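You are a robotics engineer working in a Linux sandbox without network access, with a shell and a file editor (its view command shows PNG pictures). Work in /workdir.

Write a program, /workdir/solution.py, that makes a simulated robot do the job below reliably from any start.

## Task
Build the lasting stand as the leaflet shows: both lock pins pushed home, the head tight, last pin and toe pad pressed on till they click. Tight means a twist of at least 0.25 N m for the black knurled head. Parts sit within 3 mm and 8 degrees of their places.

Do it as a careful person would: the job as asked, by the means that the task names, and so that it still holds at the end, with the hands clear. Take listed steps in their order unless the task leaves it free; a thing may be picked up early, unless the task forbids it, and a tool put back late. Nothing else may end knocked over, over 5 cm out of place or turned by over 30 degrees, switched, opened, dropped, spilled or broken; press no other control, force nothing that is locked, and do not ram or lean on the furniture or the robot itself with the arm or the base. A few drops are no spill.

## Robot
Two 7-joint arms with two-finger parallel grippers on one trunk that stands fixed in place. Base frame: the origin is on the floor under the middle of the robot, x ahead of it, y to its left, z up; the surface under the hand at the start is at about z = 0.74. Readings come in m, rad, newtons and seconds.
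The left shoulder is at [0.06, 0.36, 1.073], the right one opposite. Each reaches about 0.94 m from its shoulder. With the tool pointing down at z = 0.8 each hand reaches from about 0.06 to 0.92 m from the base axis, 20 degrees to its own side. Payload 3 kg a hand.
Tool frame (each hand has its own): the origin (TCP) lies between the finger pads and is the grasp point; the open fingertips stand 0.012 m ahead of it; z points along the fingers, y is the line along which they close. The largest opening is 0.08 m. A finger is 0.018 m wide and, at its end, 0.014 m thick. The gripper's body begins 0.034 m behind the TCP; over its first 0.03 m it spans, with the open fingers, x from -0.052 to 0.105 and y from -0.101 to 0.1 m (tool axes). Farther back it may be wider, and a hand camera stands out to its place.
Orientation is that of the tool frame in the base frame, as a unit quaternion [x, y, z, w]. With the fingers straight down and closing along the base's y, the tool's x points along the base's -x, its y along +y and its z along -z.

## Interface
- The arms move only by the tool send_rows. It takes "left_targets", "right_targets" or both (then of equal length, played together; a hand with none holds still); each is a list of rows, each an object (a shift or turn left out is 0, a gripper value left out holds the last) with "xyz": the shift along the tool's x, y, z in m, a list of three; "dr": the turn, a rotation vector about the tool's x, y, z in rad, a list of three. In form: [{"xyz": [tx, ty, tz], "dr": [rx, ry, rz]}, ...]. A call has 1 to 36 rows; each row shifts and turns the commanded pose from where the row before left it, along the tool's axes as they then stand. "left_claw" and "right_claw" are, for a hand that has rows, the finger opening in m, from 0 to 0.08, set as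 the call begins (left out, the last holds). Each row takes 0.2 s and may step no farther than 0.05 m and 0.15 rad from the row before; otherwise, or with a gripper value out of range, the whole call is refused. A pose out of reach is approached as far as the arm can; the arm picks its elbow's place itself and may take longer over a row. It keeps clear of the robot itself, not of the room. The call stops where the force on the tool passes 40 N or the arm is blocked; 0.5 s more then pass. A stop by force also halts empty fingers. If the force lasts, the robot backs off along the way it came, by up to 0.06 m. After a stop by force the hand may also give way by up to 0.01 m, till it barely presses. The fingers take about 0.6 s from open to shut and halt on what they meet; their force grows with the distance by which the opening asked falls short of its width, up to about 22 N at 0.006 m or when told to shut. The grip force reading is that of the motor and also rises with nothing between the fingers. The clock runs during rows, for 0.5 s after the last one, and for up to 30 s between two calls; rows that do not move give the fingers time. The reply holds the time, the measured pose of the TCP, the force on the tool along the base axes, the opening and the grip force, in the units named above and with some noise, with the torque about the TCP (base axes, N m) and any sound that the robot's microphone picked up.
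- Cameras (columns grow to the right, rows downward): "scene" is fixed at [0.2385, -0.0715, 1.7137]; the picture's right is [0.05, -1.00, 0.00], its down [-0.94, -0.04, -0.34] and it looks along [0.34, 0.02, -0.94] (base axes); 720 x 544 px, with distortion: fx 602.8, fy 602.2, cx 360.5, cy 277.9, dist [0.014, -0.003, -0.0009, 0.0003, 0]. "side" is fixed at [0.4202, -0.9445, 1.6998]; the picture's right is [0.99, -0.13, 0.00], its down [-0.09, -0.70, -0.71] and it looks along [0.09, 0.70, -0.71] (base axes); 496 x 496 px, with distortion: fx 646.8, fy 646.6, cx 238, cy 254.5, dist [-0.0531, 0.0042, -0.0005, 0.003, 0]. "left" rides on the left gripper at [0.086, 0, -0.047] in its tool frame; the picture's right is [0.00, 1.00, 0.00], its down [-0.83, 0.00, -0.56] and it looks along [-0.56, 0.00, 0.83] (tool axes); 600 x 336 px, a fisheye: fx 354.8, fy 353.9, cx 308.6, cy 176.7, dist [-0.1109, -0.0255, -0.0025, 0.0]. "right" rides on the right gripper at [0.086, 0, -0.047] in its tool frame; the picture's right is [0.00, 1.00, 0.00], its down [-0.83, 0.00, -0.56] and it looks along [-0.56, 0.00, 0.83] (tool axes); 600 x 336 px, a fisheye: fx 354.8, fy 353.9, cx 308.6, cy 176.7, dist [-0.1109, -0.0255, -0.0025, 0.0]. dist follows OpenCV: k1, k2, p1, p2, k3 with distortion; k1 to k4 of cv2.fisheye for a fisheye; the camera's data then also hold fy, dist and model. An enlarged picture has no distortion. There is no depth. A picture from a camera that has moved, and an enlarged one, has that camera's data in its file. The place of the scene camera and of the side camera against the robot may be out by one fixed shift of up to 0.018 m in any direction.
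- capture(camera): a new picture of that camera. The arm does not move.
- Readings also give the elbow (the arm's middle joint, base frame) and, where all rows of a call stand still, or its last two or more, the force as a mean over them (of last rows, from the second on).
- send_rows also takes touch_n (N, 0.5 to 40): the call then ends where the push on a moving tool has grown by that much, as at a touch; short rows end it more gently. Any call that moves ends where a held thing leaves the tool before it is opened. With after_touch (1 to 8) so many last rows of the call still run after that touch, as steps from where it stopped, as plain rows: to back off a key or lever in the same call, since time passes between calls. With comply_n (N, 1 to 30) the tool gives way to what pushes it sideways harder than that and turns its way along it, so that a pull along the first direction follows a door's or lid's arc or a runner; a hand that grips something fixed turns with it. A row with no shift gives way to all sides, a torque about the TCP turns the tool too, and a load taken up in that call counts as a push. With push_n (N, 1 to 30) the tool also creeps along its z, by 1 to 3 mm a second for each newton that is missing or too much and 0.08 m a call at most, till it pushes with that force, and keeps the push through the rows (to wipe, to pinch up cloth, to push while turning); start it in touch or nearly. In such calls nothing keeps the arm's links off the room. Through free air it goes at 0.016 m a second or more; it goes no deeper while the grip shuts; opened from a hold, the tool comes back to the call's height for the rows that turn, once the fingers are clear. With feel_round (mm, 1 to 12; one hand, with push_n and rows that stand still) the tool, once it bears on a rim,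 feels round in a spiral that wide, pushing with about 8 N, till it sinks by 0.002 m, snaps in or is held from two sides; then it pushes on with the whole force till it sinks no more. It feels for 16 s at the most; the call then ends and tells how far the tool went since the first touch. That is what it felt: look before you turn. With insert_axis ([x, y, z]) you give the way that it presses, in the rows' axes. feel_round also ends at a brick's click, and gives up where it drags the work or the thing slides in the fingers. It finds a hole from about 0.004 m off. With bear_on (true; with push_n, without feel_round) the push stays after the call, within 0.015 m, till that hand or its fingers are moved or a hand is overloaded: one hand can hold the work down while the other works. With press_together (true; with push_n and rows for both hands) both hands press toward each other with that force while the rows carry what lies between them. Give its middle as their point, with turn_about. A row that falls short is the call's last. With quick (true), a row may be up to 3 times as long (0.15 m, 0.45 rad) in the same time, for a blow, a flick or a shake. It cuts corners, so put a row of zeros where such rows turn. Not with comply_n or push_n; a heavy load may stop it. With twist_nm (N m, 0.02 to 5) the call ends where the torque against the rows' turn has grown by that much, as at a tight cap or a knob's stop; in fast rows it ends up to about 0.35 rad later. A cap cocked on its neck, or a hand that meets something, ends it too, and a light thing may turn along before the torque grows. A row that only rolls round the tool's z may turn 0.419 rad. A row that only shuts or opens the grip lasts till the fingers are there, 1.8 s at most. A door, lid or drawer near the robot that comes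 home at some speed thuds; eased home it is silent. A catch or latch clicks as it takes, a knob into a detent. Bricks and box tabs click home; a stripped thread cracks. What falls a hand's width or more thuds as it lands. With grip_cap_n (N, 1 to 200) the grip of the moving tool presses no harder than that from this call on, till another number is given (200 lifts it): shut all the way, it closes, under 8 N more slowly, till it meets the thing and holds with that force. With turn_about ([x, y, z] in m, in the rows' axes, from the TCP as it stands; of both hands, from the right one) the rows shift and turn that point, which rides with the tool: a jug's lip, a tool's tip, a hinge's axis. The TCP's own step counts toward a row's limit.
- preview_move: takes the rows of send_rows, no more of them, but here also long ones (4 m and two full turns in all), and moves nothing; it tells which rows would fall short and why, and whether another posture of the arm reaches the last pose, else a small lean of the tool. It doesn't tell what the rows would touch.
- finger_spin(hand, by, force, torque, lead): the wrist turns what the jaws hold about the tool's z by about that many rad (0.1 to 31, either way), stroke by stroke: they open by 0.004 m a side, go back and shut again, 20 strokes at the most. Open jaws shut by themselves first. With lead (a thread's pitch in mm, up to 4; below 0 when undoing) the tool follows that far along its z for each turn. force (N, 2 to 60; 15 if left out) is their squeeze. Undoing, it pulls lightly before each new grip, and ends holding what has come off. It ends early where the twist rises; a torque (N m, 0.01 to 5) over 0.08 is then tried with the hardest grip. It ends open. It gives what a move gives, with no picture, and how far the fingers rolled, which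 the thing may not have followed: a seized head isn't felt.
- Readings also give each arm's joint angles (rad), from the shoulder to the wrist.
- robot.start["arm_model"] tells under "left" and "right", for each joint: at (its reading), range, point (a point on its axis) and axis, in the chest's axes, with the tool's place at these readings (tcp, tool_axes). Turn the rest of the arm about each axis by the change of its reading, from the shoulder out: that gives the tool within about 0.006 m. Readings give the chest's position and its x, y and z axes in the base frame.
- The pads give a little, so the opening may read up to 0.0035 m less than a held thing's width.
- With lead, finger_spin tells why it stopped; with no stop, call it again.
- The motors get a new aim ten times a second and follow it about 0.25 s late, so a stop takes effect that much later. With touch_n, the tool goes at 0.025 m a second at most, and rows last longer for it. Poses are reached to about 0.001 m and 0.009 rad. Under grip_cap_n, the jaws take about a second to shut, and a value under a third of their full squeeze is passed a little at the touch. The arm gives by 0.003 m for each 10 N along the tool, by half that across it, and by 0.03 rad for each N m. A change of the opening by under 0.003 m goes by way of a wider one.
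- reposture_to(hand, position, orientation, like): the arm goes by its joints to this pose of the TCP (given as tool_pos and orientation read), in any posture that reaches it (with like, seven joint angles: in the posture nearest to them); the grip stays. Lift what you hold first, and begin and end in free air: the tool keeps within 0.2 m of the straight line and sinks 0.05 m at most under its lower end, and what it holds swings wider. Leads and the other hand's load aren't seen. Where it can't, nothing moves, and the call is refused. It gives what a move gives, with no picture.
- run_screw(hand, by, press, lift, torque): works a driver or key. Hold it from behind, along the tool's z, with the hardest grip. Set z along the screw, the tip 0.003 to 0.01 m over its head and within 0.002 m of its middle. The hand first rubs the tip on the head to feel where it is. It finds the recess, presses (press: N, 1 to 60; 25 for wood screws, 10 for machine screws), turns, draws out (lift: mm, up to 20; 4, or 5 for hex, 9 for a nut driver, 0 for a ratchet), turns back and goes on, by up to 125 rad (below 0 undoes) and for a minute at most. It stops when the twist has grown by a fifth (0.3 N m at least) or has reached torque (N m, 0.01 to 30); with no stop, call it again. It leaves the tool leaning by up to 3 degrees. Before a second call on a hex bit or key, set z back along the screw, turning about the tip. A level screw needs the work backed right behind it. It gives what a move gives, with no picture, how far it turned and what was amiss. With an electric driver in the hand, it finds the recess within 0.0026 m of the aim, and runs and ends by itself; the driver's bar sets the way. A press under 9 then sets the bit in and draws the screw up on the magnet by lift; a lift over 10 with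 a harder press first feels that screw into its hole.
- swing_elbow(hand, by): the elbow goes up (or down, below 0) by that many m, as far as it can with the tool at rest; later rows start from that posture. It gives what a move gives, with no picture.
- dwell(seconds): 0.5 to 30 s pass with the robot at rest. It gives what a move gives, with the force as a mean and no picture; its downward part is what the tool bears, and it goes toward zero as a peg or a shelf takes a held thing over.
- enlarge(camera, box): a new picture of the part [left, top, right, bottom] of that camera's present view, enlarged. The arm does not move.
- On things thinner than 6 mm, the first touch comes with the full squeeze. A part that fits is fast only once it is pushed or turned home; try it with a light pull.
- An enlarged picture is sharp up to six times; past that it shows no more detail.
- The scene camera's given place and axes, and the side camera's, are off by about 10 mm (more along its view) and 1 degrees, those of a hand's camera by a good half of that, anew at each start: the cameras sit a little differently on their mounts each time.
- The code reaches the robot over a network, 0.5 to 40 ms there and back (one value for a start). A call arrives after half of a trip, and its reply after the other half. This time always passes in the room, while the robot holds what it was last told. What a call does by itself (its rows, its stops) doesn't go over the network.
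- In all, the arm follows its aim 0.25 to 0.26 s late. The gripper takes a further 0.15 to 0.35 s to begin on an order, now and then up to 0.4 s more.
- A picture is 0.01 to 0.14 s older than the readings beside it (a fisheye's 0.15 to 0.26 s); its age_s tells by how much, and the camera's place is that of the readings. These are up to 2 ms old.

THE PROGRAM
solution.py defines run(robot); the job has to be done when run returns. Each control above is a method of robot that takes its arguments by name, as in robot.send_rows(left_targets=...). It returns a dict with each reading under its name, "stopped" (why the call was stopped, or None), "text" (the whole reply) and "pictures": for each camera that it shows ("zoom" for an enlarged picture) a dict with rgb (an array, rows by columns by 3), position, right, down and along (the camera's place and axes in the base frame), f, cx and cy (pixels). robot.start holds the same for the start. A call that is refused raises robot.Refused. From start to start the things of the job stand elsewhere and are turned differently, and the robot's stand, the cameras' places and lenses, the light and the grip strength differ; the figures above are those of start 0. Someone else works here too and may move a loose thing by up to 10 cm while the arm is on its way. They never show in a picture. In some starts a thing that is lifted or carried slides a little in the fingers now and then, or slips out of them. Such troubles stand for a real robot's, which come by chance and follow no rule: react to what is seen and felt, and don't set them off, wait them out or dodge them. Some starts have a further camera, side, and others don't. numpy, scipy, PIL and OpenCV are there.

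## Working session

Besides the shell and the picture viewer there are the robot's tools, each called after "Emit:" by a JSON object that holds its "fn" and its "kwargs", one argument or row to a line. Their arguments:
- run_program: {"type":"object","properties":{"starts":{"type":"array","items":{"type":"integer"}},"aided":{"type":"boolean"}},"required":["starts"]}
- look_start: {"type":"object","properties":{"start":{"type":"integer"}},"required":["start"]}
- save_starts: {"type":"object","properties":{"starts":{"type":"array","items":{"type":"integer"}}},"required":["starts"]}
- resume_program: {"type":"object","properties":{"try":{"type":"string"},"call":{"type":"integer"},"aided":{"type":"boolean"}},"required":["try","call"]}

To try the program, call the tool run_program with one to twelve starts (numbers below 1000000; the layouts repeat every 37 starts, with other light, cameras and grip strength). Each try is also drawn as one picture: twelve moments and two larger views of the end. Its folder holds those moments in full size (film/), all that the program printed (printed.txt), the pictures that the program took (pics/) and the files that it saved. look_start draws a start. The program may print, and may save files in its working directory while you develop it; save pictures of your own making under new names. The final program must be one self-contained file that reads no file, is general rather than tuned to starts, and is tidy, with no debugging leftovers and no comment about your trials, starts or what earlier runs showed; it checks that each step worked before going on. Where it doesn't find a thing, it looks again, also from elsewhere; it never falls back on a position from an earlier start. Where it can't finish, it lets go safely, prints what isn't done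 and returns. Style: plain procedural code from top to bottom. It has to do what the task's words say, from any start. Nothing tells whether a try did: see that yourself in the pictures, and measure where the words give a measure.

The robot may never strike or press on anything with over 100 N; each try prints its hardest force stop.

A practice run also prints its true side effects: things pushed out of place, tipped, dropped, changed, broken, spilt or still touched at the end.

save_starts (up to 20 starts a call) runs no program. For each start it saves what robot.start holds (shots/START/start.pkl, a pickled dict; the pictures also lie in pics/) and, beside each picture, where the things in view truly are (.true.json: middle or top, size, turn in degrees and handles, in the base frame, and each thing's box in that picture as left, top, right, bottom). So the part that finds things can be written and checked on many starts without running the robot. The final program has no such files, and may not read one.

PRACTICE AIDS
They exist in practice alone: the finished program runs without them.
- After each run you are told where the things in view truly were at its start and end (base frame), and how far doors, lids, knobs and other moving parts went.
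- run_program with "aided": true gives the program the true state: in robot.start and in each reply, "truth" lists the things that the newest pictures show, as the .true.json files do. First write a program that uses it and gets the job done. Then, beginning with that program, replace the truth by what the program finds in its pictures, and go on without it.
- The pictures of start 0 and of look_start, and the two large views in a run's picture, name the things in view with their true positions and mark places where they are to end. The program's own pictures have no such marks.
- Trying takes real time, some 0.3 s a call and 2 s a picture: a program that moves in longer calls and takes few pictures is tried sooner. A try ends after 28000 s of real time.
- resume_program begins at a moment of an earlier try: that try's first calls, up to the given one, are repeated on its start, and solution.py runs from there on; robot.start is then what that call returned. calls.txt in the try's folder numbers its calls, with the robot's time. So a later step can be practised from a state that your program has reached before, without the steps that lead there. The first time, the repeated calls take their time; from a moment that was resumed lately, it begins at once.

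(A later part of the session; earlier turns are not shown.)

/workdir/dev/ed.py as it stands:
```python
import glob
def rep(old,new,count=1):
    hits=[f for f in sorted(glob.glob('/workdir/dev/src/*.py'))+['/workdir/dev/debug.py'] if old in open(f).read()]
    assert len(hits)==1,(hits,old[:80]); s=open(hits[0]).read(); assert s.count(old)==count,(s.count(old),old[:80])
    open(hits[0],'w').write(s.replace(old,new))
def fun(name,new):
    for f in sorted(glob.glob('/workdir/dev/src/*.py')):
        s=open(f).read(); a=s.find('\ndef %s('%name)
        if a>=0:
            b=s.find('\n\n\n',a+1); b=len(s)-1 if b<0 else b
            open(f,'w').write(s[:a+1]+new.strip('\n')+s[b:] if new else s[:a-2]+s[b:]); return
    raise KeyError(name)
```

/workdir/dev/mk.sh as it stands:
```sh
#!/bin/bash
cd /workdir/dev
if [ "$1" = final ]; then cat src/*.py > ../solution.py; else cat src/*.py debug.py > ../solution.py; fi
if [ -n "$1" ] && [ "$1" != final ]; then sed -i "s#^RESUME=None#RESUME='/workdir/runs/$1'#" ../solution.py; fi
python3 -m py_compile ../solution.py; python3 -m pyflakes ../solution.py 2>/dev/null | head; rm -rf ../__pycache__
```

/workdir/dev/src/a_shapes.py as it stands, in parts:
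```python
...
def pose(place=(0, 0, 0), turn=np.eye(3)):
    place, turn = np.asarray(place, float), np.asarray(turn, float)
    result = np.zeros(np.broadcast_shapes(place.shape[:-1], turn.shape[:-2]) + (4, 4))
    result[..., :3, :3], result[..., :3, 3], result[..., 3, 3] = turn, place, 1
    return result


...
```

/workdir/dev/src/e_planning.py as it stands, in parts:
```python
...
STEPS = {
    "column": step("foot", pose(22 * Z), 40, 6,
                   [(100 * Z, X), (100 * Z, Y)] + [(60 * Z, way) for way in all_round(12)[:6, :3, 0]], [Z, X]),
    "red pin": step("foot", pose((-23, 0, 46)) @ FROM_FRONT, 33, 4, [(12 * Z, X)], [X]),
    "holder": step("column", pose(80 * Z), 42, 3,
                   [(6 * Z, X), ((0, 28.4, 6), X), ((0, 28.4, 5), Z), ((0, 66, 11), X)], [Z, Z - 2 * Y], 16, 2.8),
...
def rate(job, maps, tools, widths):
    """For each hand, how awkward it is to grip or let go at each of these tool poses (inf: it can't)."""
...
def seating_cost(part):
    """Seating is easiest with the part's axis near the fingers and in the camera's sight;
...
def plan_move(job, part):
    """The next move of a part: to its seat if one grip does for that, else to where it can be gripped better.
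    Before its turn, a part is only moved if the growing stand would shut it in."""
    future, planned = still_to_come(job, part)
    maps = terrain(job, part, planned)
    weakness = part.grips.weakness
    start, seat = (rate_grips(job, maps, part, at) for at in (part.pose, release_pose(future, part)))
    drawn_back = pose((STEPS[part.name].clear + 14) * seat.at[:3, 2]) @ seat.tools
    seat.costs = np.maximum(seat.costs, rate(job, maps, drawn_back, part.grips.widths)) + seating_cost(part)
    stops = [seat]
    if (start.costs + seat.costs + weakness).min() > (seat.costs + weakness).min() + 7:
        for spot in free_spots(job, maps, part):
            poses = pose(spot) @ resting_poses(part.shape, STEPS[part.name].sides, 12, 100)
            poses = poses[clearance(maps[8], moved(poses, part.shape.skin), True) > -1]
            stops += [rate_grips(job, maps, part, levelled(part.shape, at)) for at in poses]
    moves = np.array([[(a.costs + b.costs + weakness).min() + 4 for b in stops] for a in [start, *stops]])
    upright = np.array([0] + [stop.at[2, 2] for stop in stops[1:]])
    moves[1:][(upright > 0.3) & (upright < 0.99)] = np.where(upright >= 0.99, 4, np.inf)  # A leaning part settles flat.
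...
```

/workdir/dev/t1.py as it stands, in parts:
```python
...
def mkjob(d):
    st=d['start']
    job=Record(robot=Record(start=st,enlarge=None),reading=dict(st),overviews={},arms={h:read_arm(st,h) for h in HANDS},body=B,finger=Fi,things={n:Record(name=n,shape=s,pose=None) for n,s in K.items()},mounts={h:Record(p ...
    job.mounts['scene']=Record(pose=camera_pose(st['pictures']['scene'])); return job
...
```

```bash
cd /workdir/dev; export OMP_NUM_THREADS=1 OPENBLAS_NUM_THREADS=1
python3 - <<'E'
from ed import *
rep('''    drawn_back = pose((STEPS[part.name].clear + 14) * seat.at[:3, 2]) @ seat.tools
    seat.costs = np.maximum(seat.costs, rate(job, maps, drawn_back, part.grips.widths)) + seating_cost(part)
''','''    for k, drawn_back in enumerate(pose((STEPS[part.name].clear + 14) * seat.at[:3, 2]) @ seat.tools):
        seat.costs[k] = np.maximum(seat.costs[k], rate(job, maps, drawn_back, part.grips.widths)[k])
    seat.costs += seating_cost(part)
''')
E
sed -i "s/job=Record(robot=Record(start=st,enlarge=None),/job=Record(failures={h:[] for h in HANDS},robot=Record(start=st,enlarge=None),/; s/Record(name=n,shape=s,pose=None)/Record(name=n,shape=s,pose=None,seated=False,fast=False)/" t1.py
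./mk.sh; (timeout 500 python3 t8.py 0 > /tmp/t80.txt 2>&1 &) ; timeout 500 python3 t8.py 1 > /tmp/t81.txt 2>&1; sleep 5; cat /tmp/t80.txt /tmp/t81.txt; cat debug.py
```

```text
column 4914 2.0; red pin 1103 0.2; holder 4375 1.3; ring 1124 0.1; arm 3742 2.2; head 1397 0.2; last pin 1525 0.3; post 3911 0.6; white pin 1272 0.1; pad 2989 0.3; 34 [775. 115.] EARLY ring l w40 -7>-5  colu l w18 -1>0 | red  l w22 -30>-30 | hold l w24 6>5 | ring l w40 0>0 | arm l w22 5>5 | head r w37 30>30 + r w37 55>-35 + l w37 0>0 | last r w10 -25>-25 | post r w14 -20>-20 | whit l w22 25>25 | pad r w30 10>10 47
10 [725. 115.]  colu l w18 -1>0 | red  l w22 -30>-30 | hold l w24 5>5 | ring l w40 1>0 | arm l w22 10>10 | head r w37 54>-40 + l w37 0>0 | last r w10 -15>-15 | post r w14 0>-0 | whit r w22 20>20 | pad r w30 0>-0 43
18 [625.  65.]  colu r w18 -0>-0 | red  l w22 -30>-30 | hold r w56 17>0 + r w24 5>5 | ring l w40 -1>0 | arm l w22 30>30 | head r w37 55>-35 + l w37 0>0 | last r w10 1>0 | post r w14 -0>-0 | whit l w22 35>35 | pad r w30 10>-10 56
26 [725.  15.] EARLY head r w37 19>50  colu l w18 0>0 | red  l w22 -30>-30 | hold l w56 0>0 + r w24 5>5 | ring l w40 10>10 | arm l w22 26>0 | head l w37 0>0 | last r w10 -5>-5 | post r w14 0>-0 | whit r w22 15>15 | pad r w30 -10>-10 57
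31 [625. 115.]  colu l w18 -0>0 | red  r w22 -3>0 + r w22 -35>-35 | hold r w24 5>5 | ring l w40 -0>0 | arm l w22 26>0 | head l w36 2>0 | last r w10 0>0 | post r w14 -0>-0 | whit l w22 35>35 | pad r w56 -4>5 33
column 4914 2.0; red pin 1103 0.1; holder 4375 1.3; ring 1124 0.1; arm 3742 2.4; head 1397 0.2; last pin 1525 0.2; post 3911 0.6; white pin 1272 0.1; pad 2989 0.4; 35 [675. 165.]  colu l w18 -0>-0 | red  r w22 -30>-30 | hold l w24 6>5 | ring l w40 -11>-10 | arm l w22 -13>-10 | head r w37 15>15 + r w37 -35>55 + l w37 0>0 | last r w10 -10>-10 | post r w14 0>-0 | whit r w22 15>15 | pad r w30 -0>-0 47
12 [575. 115.]  colu l w18 -0>-0 | red  l w22 -30>-30 | hold r w24 20>5 | ring l w40 -30>-30 | arm l w22 30>30 | head r w37 1>0 | last r w10 0>0 | post l w14 0>-0 | whit l w22 30>30 | pad l w56 -1>0 26
22 [775.  65.] EARLY ring l w40 1>0  colu l w18 0>0 | red  l w22 -30>-30 | hold l w24 5>5 | ring l w40 -5>-5 | arm l w22 15>15 | head r w37 54>-35 + l w37 0>0 | last r w10 -20>-20 | post r w14 -5>-5 | whit r w22 20>20 | pad r w30 -5>-5 47
27 [725. -35.]  colu r w18 0>-0 | red  l w22 -30>-30 | hold l w24 -5>-5 | ring r w40 2>0 | arm r w34 15>15 + l w22 -10>-10 | head r w37 29>0 | last r w10 0>0 | post r w14 -0>-0 | whit r w22 15>15 | pad r w30 0>-0 52
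5 [625. -35.]  colu l w18 -0>0 | red  l w22 -30>-30 | hold r w24 5>5 | ring l w40 1>0 | arm l w22 -17>-10 | head r w37 -1>-0 | last r w10 1>-0 | post r w14 0>-0 | whit r w22 15>15 | pad r w30 14>-10 32
9 [625.  65.]  colu r w18 -0>-0 | red  l w22 -25>-25 | hold l w56 0>0 + r w24 5>5 | ring l w40 0>0 | arm r w22 20>20 | head r w37 24>0 | last r w10 -0>0 | post r w14 0>-0 | whit r w22 15>15 | pad r w30 -18>-20 48


# ================================================================ debug
import pickle, time, sys, os
np.set_printoptions(precision=1, suppress=True, linewidth=200)
_L=open('log.txt','w'); _J=[None]; _t0=time.time(); _N=[0]; _LV=[None]
def _log(*a):
    j=_J[0]; _L.write('%5d '%(j.reading['time_s'] if j else 0)+' '.join(('%.2f'%x if isinstance(x,float) else str(x)) for x in a)+'\n'); _L.flush()
def _wrap(name,after,before=None):
    f=globals()[name]
    def g(*a,**k):
        if before: before(*a,**k)
        r=f(*a,**k); after(r,*a,**k); return r
    globals()[name]=g
def _rel(job,t): return 'none' if t.pose is None else '%s z%s'%((middle_of(t)-job.things['board'].pose[:3,3]).round().astype(int),t.pose[2,:3])
def _draw(job,views,things,tag):
    ims=[]
    for v in views:
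        k=480/max(v.rgb.shape); im=np.zeros((480,480,3),np.uint8); a=cv2.resize(v.rgb,None,fx=k,fy=k,interpolation=cv2.INTER_CUBIC)[:480,:480]; im[:a.shape[0],:a.shape[1]]=a
        for t in things:
            if t is None or t.pose is None: continue
            p,_,m,u,l=match_edges(v,t,visible_edges(job,v,t))
            for q,e in zip(to_pixels(v,moved(inv(eye_of(v)),p)),u): cv2.circle(im,tuple(np.round(((q+.5)*k-.5)*16).astype(int).tolist()),6,(0,255,0) if e<max(.6,v.grain) else (255,0,255),-1,cv2.LINE_AA,4)
        ims.append(im)
    if ims: cv2.imwrite('v_%04d_%s.jpg'%(job.reading['time_s'],tag.replace(' ','')),np.hstack(ims)[...,::-1],[1,85])
def _state(job): return dict(things={n:(t.pose,t.seated,t.fast) for n,t in job.things.items()},mounts={k:m.pose for k,m in job.mounts.items()},reading={k:v for k,v in job.reading.items() if k.startswith(HANDS+('time',))})
def _cmd(r,job,control,**k):
    h=k.get('hand') or ('left' if 'left_targets' in k else 'right'); heard=[l for l in r['text'].split('\n') if 'heard' in l]
    if 'feel_round' in k: heard+=[l[:150] for l in r['text'].split('\n') if 'feel' in l or 'felt' in l]
    if r['stopped'] or heard or control!='send_rows' or 'feel_round' in k: _log('    ',control[:6],h[0],k.get('touch_n',''),str(r['stopped'])[:(28 if 'touch_n' in k else 150)],*heard,'F',np.array(r[h+'_wrist_force']),'op %.1f'%opening(job,h),r.get('fingers rolled',''))
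_wrap('command',_cmd)
_wrap('prepare',lambda r,*a:_J.__setitem__(0,r))
_wrap('look',lambda r,*a:_LV.__setitem__(0,r))
_wrap('calibrate',lambda r,job:_log('calibrate',r,job.things['foot'].pose[:3,3],job.things['board'].pose[:3,3]))
_wrap('find_fixture',lambda r,job,c,t,*a:_log('fixture',t.name,r,t.pose[:2,3]))
_wrap('inspect_place',lambda r,job,v,t,p:(r[0]<.6) and (_log('   inspect',t.name,r[0],(p-job.things['board'].pose[:3,3]).round()),_N.__setitem__(0,_N[0]+1),_draw(job,v,[t],'insp%d'%_N[0]+t.name)))
def _loc(r,job,t,*a):
    _log('locate',t.name,_rel(job,t),share_shown(job,_LV[0],t) if r else '')
    if job.overviews and job.reading['time_s']>90 or not r:
        for v in job.overviews: v.png=cv2.imencode('.png',v.rgb)[1]
        pickle.dump((_state(job),[{k:x for k,x in vars(v).items() if k in('camera','carrier','pose','png','f','centre','point','grain')} for v in job.overviews]),open('ov_%04d_%s.pkl'%(job.reading['time_s'],t.name.replace(' ','')),'wb')); _draw(job,_LV[0],[t],'found'+t.name)
_wrap('locate',_loc)
def _plan(m,job,t):
    tl=lambda T:angle_between(T[:3,2],-Z)*np.sign(T[2,0]+1e-6)
    if m: _log('PLAN',t.name,m.hand,'seat' if m.seating else 'DOWN',t.grips.tools[m.grip][:3,3],'w%.0f %.0f>%.0f'%(m.width,tl(m.pick),tl(m.place)),m.claws-m.width)
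    elif not still_to_come(job,t)[1]: _log('NO PLAN',t.name)
_wrap('plan_move',_plan,lambda job,t:pickle.dump(_state(job),open('st_%04d.pkl'%job.reading['time_s'],'wb')))
def _trav(r,job,h,goal,*a,**k):
    d=(joints_now(job,h)-solve_arm(job.arms[h],goal[None])[0])[0]
    if not r or abs(d).max()>.6 and goal[2,3]<1040: _log('   travel',r,h,(tool_pose(job,h)-goal)[:3,3],'joints',joints_now(job,h)[0],'dev',d)
_wrap('travel',_trav)
_wrap('pick_up',lambda r,job,t,m:(_log('  pick',r,share_shown(job,_LV[0],t),'op',opening(job,m.hand)),r or _draw(job,_LV[0],[t],'pick'+t.name)))
_G=[None]
def _meas(r,job,h,t,p=None):
    if opening(job,h)<=3: return _log('  LOST',t.name)
    e=twist_of(t.grip@inv(_G[0])); _log('  held' if r else '  HELD?','sh',share_shown(job,_LV[0],t),share_shown(job,_LV[0],p) if p else '','slid',e[:3],np.degrees(e[3:]),'off',np.array(off_goal(t,release_pose(job,t))) if p else '','F',np.array(job.reading[h+'_wrist_force'])); _draw(job,_LV[0],[t,p],t.name)
_wrap('measure_held',_meas,lambda job,h,t,p=None:_G.__setitem__(0,t.grip))
def _truth(job,tag):
    if 'truth' in job.robot.start:
        T=job.robot.capture(camera='scene').get('truth'); pickle.dump(T,open('truth_%04d_%s.pkl'%(job.reading['time_s'],tag.replace(' ','')),'wb'))
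_wrap('fit_part',lambda r,job,t:_truth(job,t.name))
_wrap('slide_home',lambda r,job,h,t:r or _log('  SLIDE FAILED',t.name))
_wrap('press_in',lambda r,job,t,m:_log('  PRESS',r))
_wrap('put_aside',lambda r,job,h,t:_log('  PUT ASIDE',t.name))
_wrap('is_home',lambda r,job,t:is_engaged(job,t) and (_log('HOME' if r else 'NOT HOME',t.name,np.array(off_goal(t,seat_of(job,t))),share_shown(job,_LV[0],t),t.fast,'real %.0f'%(time.time()-_t0)),_draw(job,_LV[0],[t,job.things[STEPS[t.name].parent]],'home'+t.name)))
_run=run
RESUME=None
def run(robot):
    try: _go(robot)
    except Exception as e:
        import traceback; t='CRASH %r '%e+' < '.join('%s:%d'%(f.name,f.lineno) for f in traceback.extract_tb(e.__traceback__)[::-1] if f.name!='g'); _log(t); print(t)
def _go(robot):
    if not RESUME:
        pickle.dump(dict(robot.start),open('start.pkl','wb')); return _run(robot)
    now=dict(robot.start); robot.start.update(pickle.load(open(os.path.dirname(RESUME)+'/start.pkl','rb'))); job=prepare(robot); job.reading.update(now); s=pickle.load(open(RESUME,'rb'))
    for n,v in s['things'].items(): t=job.things[n]; t.pose,t.seated,t.fast=v
    for k,p in s['mounts'].items(): job.mounts[k].pose=p
    build(job)
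```

Emit:
{"fn": "run_program", "kwargs": {
  "starts": [116,117,120,121,123,133],
  "aided": true
}}

```text
start 116: the program ran to its end; ended at 835 s after 585 calls; force stops 0; side effects: none; picture: runs/029_start116/film.png
truly, at the start (base frame, m): steel column middle [0.603, 0.279, 0.823], turned 94.0 degrees; red lock pin middle [0.525, -0.27, 0.765], turned -90.0 degrees; yellow tack holder middle [0.549, 0.164, 0.765], turned -19.0 degrees; brass height ring middle [0.725, 0.128, 0.76], turned -173.0 degrees; blue toe arm middle [0.444, -0.017, 0.773], turned 106.0 degrees; square toe post middle [0.69, -0.28, 0.801], turned -90.0 degrees; white lock pin middle [0.52, -0.34, 0.765], turned -90.0 degrees; black knurled head middle [0.623, -0.475, 0.756], turned -6.0 degrees; steel last pin middle [0.69, -0.38, 0.792], turned -90.0 degrees; rubber toe pad middle [0.766, -0.396, 0.759], turned -121.0 degrees; black heel top piece middle [0.689, -0.509, 0.759], turned 3.0 degrees; left-foot cork filler middle [0.795, -0.504, 0.757], turned 3.0 degrees; orange heel lift middle [0.688, -0.591, 0.758], turned 3.0 degrees; stand kit board middle [0.605, -0.08, 0.759], turned -90.0 degrees; green cast foot middle [0.625, -0.079, 0.785], turned -90.0 degrees; cream heel lift middle [0.768, -0.587, 0.758], turned 3.0 degrees
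truly, at the end (base frame, m): steel column middle [0.626, -0.041, 0.846], turned 89.0 degrees; red lock pin middle [0.607, -0.039, 0.799], turned -89.0 degrees; yellow tack holder middle [0.627, -0.004, 0.868], turned -91.0 degrees; brass height ring middle [0.627, -0.041, 0.872], turned -139.0 degrees; blue toe arm middle [0.625, -0.115, 0.898], turned -91.0 degrees; square toe post middle [0.623, -0.193, 0.928], turned 89.0 degrees; white lock pin middle [0.604, -0.191, 0.902], turned -93.0 degrees; black knurled head middle [0.626, -0.042, 0.916], turned 123.0 degrees; steel last pin middle [0.627, -0.043, 0.95], turned -38.0 degrees; rubber toe pad middle [0.624, -0.194, 0.977], turned -91.0 degrees; black heel top piece middle [0.689, -0.509, 0.759], turned 3.0 degrees; orange heel lift middle [0.688, -0.591, 0.758], turned 3.0 degrees; cream heel lift middle [0.768, -0.587, 0.758], turned 3.0 degrees
The stand is built.

start 117: the program ran to its end; ended at 1247 s after 975 calls; force stops 1, the hardest at 40 N; side effects: none; picture: runs/029_start117/film.png
truly, at the start (base frame, m): steel column middle [0.833, 0.141, 0.823], turned 66.0 degrees; red lock pin middle [0.625, -0.07, 0.765], turned -90.0 degrees; yellow tack holder middle [0.644, 0.303, 0.765], turned -60.0 degrees; brass height ring middle [0.827, 0.499, 0.753], turned 161.0 degrees; blue toe arm middle [0.511, 0.017, 0.759], turned -86.0 degrees; square toe post middle [0.79, -0.08, 0.801], turned -90.0 degrees; white lock pin middle [0.62, -0.14, 0.765], turned -90.0 degrees; black knurled head middle [0.825, 0.057, 0.77], turned -97.0 degrees; steel last pin middle [0.79, -0.18, 0.792], turned -90.0 degrees; rubber toe pad middle [0.864, -0.175, 0.76], turned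 100.0 degrees; green cast foot middle [0.725, 0.121, 0.785], turned -90.0 degrees; black heel top piece middle [0.807, -0.307, 0.759], turned 0.0 degrees; stand kit board middle [0.705, 0.12, 0.759], turned -90.0 degrees; orange heel lift middle [0.803, -0.388, 0.758], turned 0.0 degrees
truly, at the end (base frame, m): steel column middle [0.726, 0.165, 0.846], turned 90.0 degrees; red lock pin middle [0.706, 0.166, 0.799], turned -90.0 degrees; yellow tack holder middle [0.727, 0.202, 0.868], turned -91.0 degrees; brass height ring middle [0.726, 0.164, 0.872], turned -146.0 degrees; blue toe arm middle [0.724, 0.091, 0.898], turned -92.0 degrees; square toe post middle [0.722, 0.013, 0.928], turned -89.0 degrees; white lock pin middle [0.703, 0.014, 0.902], turned -90.0 degrees; black knurled head middle [0.726, 0.164, 0.916], turned 163.0 degrees; steel last pin middle [0.726, 0.163, 0.95], turned -86.0 degrees; rubber toe pad middle [0.722, 0.012, 0.977], turned 94.0 degrees
The stand is built.

start 120: the program ran to its end; ended at 1377 s after 1032 calls; force stops 23, the hardest at 43 N; side effects: none; picture: runs/029_start120/film.png
truly, at the start (base frame, m): steel column middle [0.418, 0.173, 0.809], turned -62.0 degrees; red lock pin middle [0.525, -0.17, 0.765], turned -90.0 degrees; yellow tack holder middle [0.635, 0.343, 0.765], turned 125.0 degrees; brass height ring middle [0.728, 0.207, 0.76], turned 98.0 degrees; blue toe arm middle [0.472, 0.026, 0.775], turned 110.0 degrees; square toe post middle [0.69, -0.18, 0.801], turned -90.0 degrees; white lock pin middle [0.52, -0.24, 0.765], turned -90.0 degrees; black knurled head middle [0.634, -0.36, 0.762], turned -175.0 degrees; steel last pin middle [0.69, -0.28, 0.792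], turned -90.0 degrees; rubber toe pad middle [0.767, -0.12, 0.759], turned -42.0 degrees; green cast foot middle [0.625, 0.021, 0.785], turned -90.0 degrees; stand leaflet middle [0.9, 0.156, 0.873], turned -88.0 degrees; stand kit board middle [0.605, 0.02, 0.759], turned -90.0 degrees; black heel top piece middle [0.708, -0.407, 0.759], turned 0.0 degrees
truly, at the end (base frame, m): steel column middle [0.632, 0.064, 0.846], turned -94.0 degrees; red lock pin middle [0.611, 0.066, 0.799], turned -92.0 degrees; yellow tack holder middle [0.635, 0.101, 0.868], turned -94.0 degrees; brass height ring middle [0.632, 0.064, 0.872], turned 139.0 degrees; blue toe arm middle [0.623, -0.01, 0.898], turned -97.0 degrees; square toe post middle [0.69, -0.18, 0.801], turned -90.0 degrees; white lock pin middle [0.52, -0.24, 0.765], turned -90.0 degrees; black knurled head middle [0.631, 0.063, 0.916], turned 12.0 degrees; steel last pin middle [0.631, 0.062, 0.95], turned 4.0 degrees; rubber toe pad middle [0.769, -0.12, 0.758], turned -40.0 degrees; orange heel lift middle [0.703, -0.488, 0.758], turned 0.0 degrees; black heel top piece middle [0.708, -0.407, 0.759], turned 0.0 degrees
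Not done: last pin, post, white pin, pad

start 121: the program ran to its end; ended at 1047 s after 647 calls; force stops 0; side effects: none; picture: runs/029_start121/film.png
truly, at the start (base frame, m): steel column middle [0.557, 0.314, 0.823], turned -89.0 degrees; red lock pin middle [0.625, -0.12, 0.765], turned -90.0 degrees; yellow tack holder middle [0.63, 0.342, 0.765], turned -90.0 degrees; brass height ring middle [0.7, 0.373, 0.76], turned 162.0 degrees; blue toe arm middle [0.56, 0.158, 0.775], turned 69.0 degrees; square toe post middle [0.79, -0.13, 0.801], turned -90.0 degrees; white lock pin middle [0.62, -0.19, 0.765], turned -90.0 degrees; black knurled head middle [0.629, -0.328, 0.758], turned 5.0 degrees; steel last pin middle [0.79, -0.23, 0.792], turned -90.0 degrees; rubber toe pad middle [0.731, -0.269, 0.763], turned 77.0 degrees; black heel top piece middle [0.807, -0.357, 0.759], turned 0.0 degrees; stand kit board middle [0.705, 0.07, 0.759], turned -90.0 degrees; orange heel lift middle [0.803, -0.438, 0.758], turned 0.0 degrees; green cast foot middle [0.725, 0.071, 0.785], turned -90.0 degrees; left-foot cork filler middle [0.914, -0.356, 0.757], turned 0.0 degrees; cream heel lift middle [0.883, -0.438, 0.758], turned 0.0 degrees
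truly, at the end (base frame, m): steel column middle [0.726, 0.114, 0.846], turned -90.0 degrees; red lock pin middle [0.705, 0.116, 0.799], turned -92.0 degrees; yellow tack holder middle [0.727, 0.151, 0.868], turned -91.0 degrees; brass height ring middle [0.726, 0.113, 0.872], turned -54.0 degrees; blue toe arm middle [0.725, 0.04, 0.898], turned -91.0 degrees; square toe post middle [0.724, -0.037, 0.928], turned -91.0 degrees; white lock pin middle [0.705, -0.036, 0.902], turned -88.0 degrees; black knurled head middle [0.726, 0.113, 0.916], turned 99.0 degrees; steel last pin middle [0.726, 0.112, 0.95], turned 48.0 degrees; rubber toe pad middle [0.726, -0.106, 0.763], turned 85.0 degrees
Not done: pad

start 123: the program ran to its end; ended at 1005 s after 682 calls; force stops 0; side effects: none; picture: runs/029_start123/film.png
truly, at the start (base frame, m): steel column middle [0.679, 0.418, 0.823], turned 170.0 degrees; red lock pin middle [0.475, -0.12, 0.765], turned -90.0 degrees; yellow tack holder middle [0.402, 0.377, 0.765], turned -35.0 degrees; brass height ring middle [0.528, 0.215, 0.76], turned -168.0 degrees; blue toe arm middle [0.453, 0.067, 0.775], turned -90.0 degrees; square toe post middle [0.64, -0.13, 0.801], turned -90.0 degrees; white lock pin middle [0.47, -0.19, 0.765], turned -90.0 degrees; black knurled head middle [0.369, -0.179, 0.756], turned -67.0 degrees; steel last pin middle [0.64, -0.23, 0.792], turned -90.0 degrees; rubber toe pad middle [0.368, -0.033, 0.749], turned 16.0 degrees; green cast foot middle [0.575, 0.071, 0.785], turned -90.0 degrees; stand kit board middle [0.555, 0.07, 0.759], turned -90.0 degrees; black heel top piece middle [0.657, -0.357, 0.759], turned 0.0 degrees
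truly, at the end (base frame, m): steel column middle [0.575, 0.114, 0.846], turned 90.0 degrees; red lock pin middle [0.556, 0.115, 0.8], turned -90.0 degrees; yellow tack holder middle [0.575, 0.15, 0.868], turned -90.0 degrees; brass height ring middle [0.575, 0.113, 0.872], turned 12.0 degrees; blue toe arm middle [0.574, 0.04, 0.898], turned -91.0 degrees; square toe post middle [0.572, -0.038, 0.928], turned -91.0 degrees; white lock pin middle [0.554, -0.037, 0.902], turned -91.0 degrees; black knurled head middle [0.575, 0.112, 0.916], turned 169.0 degrees; steel last pin middle [0.575, 0.112, 0.95], turned -145.0 degrees; rubber toe pad middle [0.572, -0.039, 0.977], turned 88.0 degrees; black heel top piece middle [0.657, -0.357, 0.759], turned 0.0 degrees; orange heel lift middle [0.653, -0.438, 0.758], turned 0.0 degrees; cream heel lift middle [0.733, -0.438, 0.758], turned 0.0 degrees; left-foot cork filler middle [0.763, -0.357, 0.757], turned 0.0 degrees
The stand is built.

start 133: the program ran to its end; ended at 1515 s after 1249 calls; force stops 0; side effects: none; picture: runs/029_start133/film.png
truly, at the start (base frame, m): steel column middle [0.77, 0.319, 0.823], turned -78.0 degrees; red lock pin middle [0.675, -0.17, 0.765], turned -90.0 degrees; yellow tack holder middle [0.649, 0.307, 0.765], turned 111.0 degrees; brass height ring middle [0.762, 0.224, 0.76], turned -99.0 degrees; blue toe arm middle [0.611, 0.074, 0.775], turned 84.0 degrees; square toe post middle [0.84, -0.18, 0.801], turned -90.0 degrees; white lock pin middle [0.67, -0.24, 0.765], turned -90.0 degrees; black knurled head middle [0.677, -0.371, 0.758], turned -178.0 degrees; steel last pin middle [0.84, -0.28, 0.792], turned -90.0 degrees; rubber toe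 pad middle [0.774, -0.294, 0.763], turned -54.0 degrees; stand kit board middle [0.755, 0.02, 0.759], turned -90.0 degrees; green cast foot middle [0.775, 0.021, 0.785], turned -90.0 degrees
truly, at the end (base frame, m): steel column middle [0.776, 0.071, 0.846], turned -90.0 degrees; red lock pin middle [0.756, 0.072, 0.799], turned -89.0 degrees; yellow tack holder middle [0.776, 0.107, 0.868], turned -90.0 degrees; brass height ring middle [0.776, 0.07, 0.872], turned 94.0 degrees; blue toe arm middle [0.777, -0.003, 0.898], turned -90.0 degrees; square toe post middle [0.778, -0.081, 0.928], turned -90.0 degrees; white lock pin middle [0.759, -0.08, 0.902], turned -90.0 degrees; black knurled head middle [0.776, 0.069, 0.916], turned -158.0 degrees; steel last pin middle [0.776, 0.068, 0.95], turned -67.0 degrees; rubber toe pad middle [0.778, -0.082, 0.977], turned -88.0 degrees
The stand is built.
```

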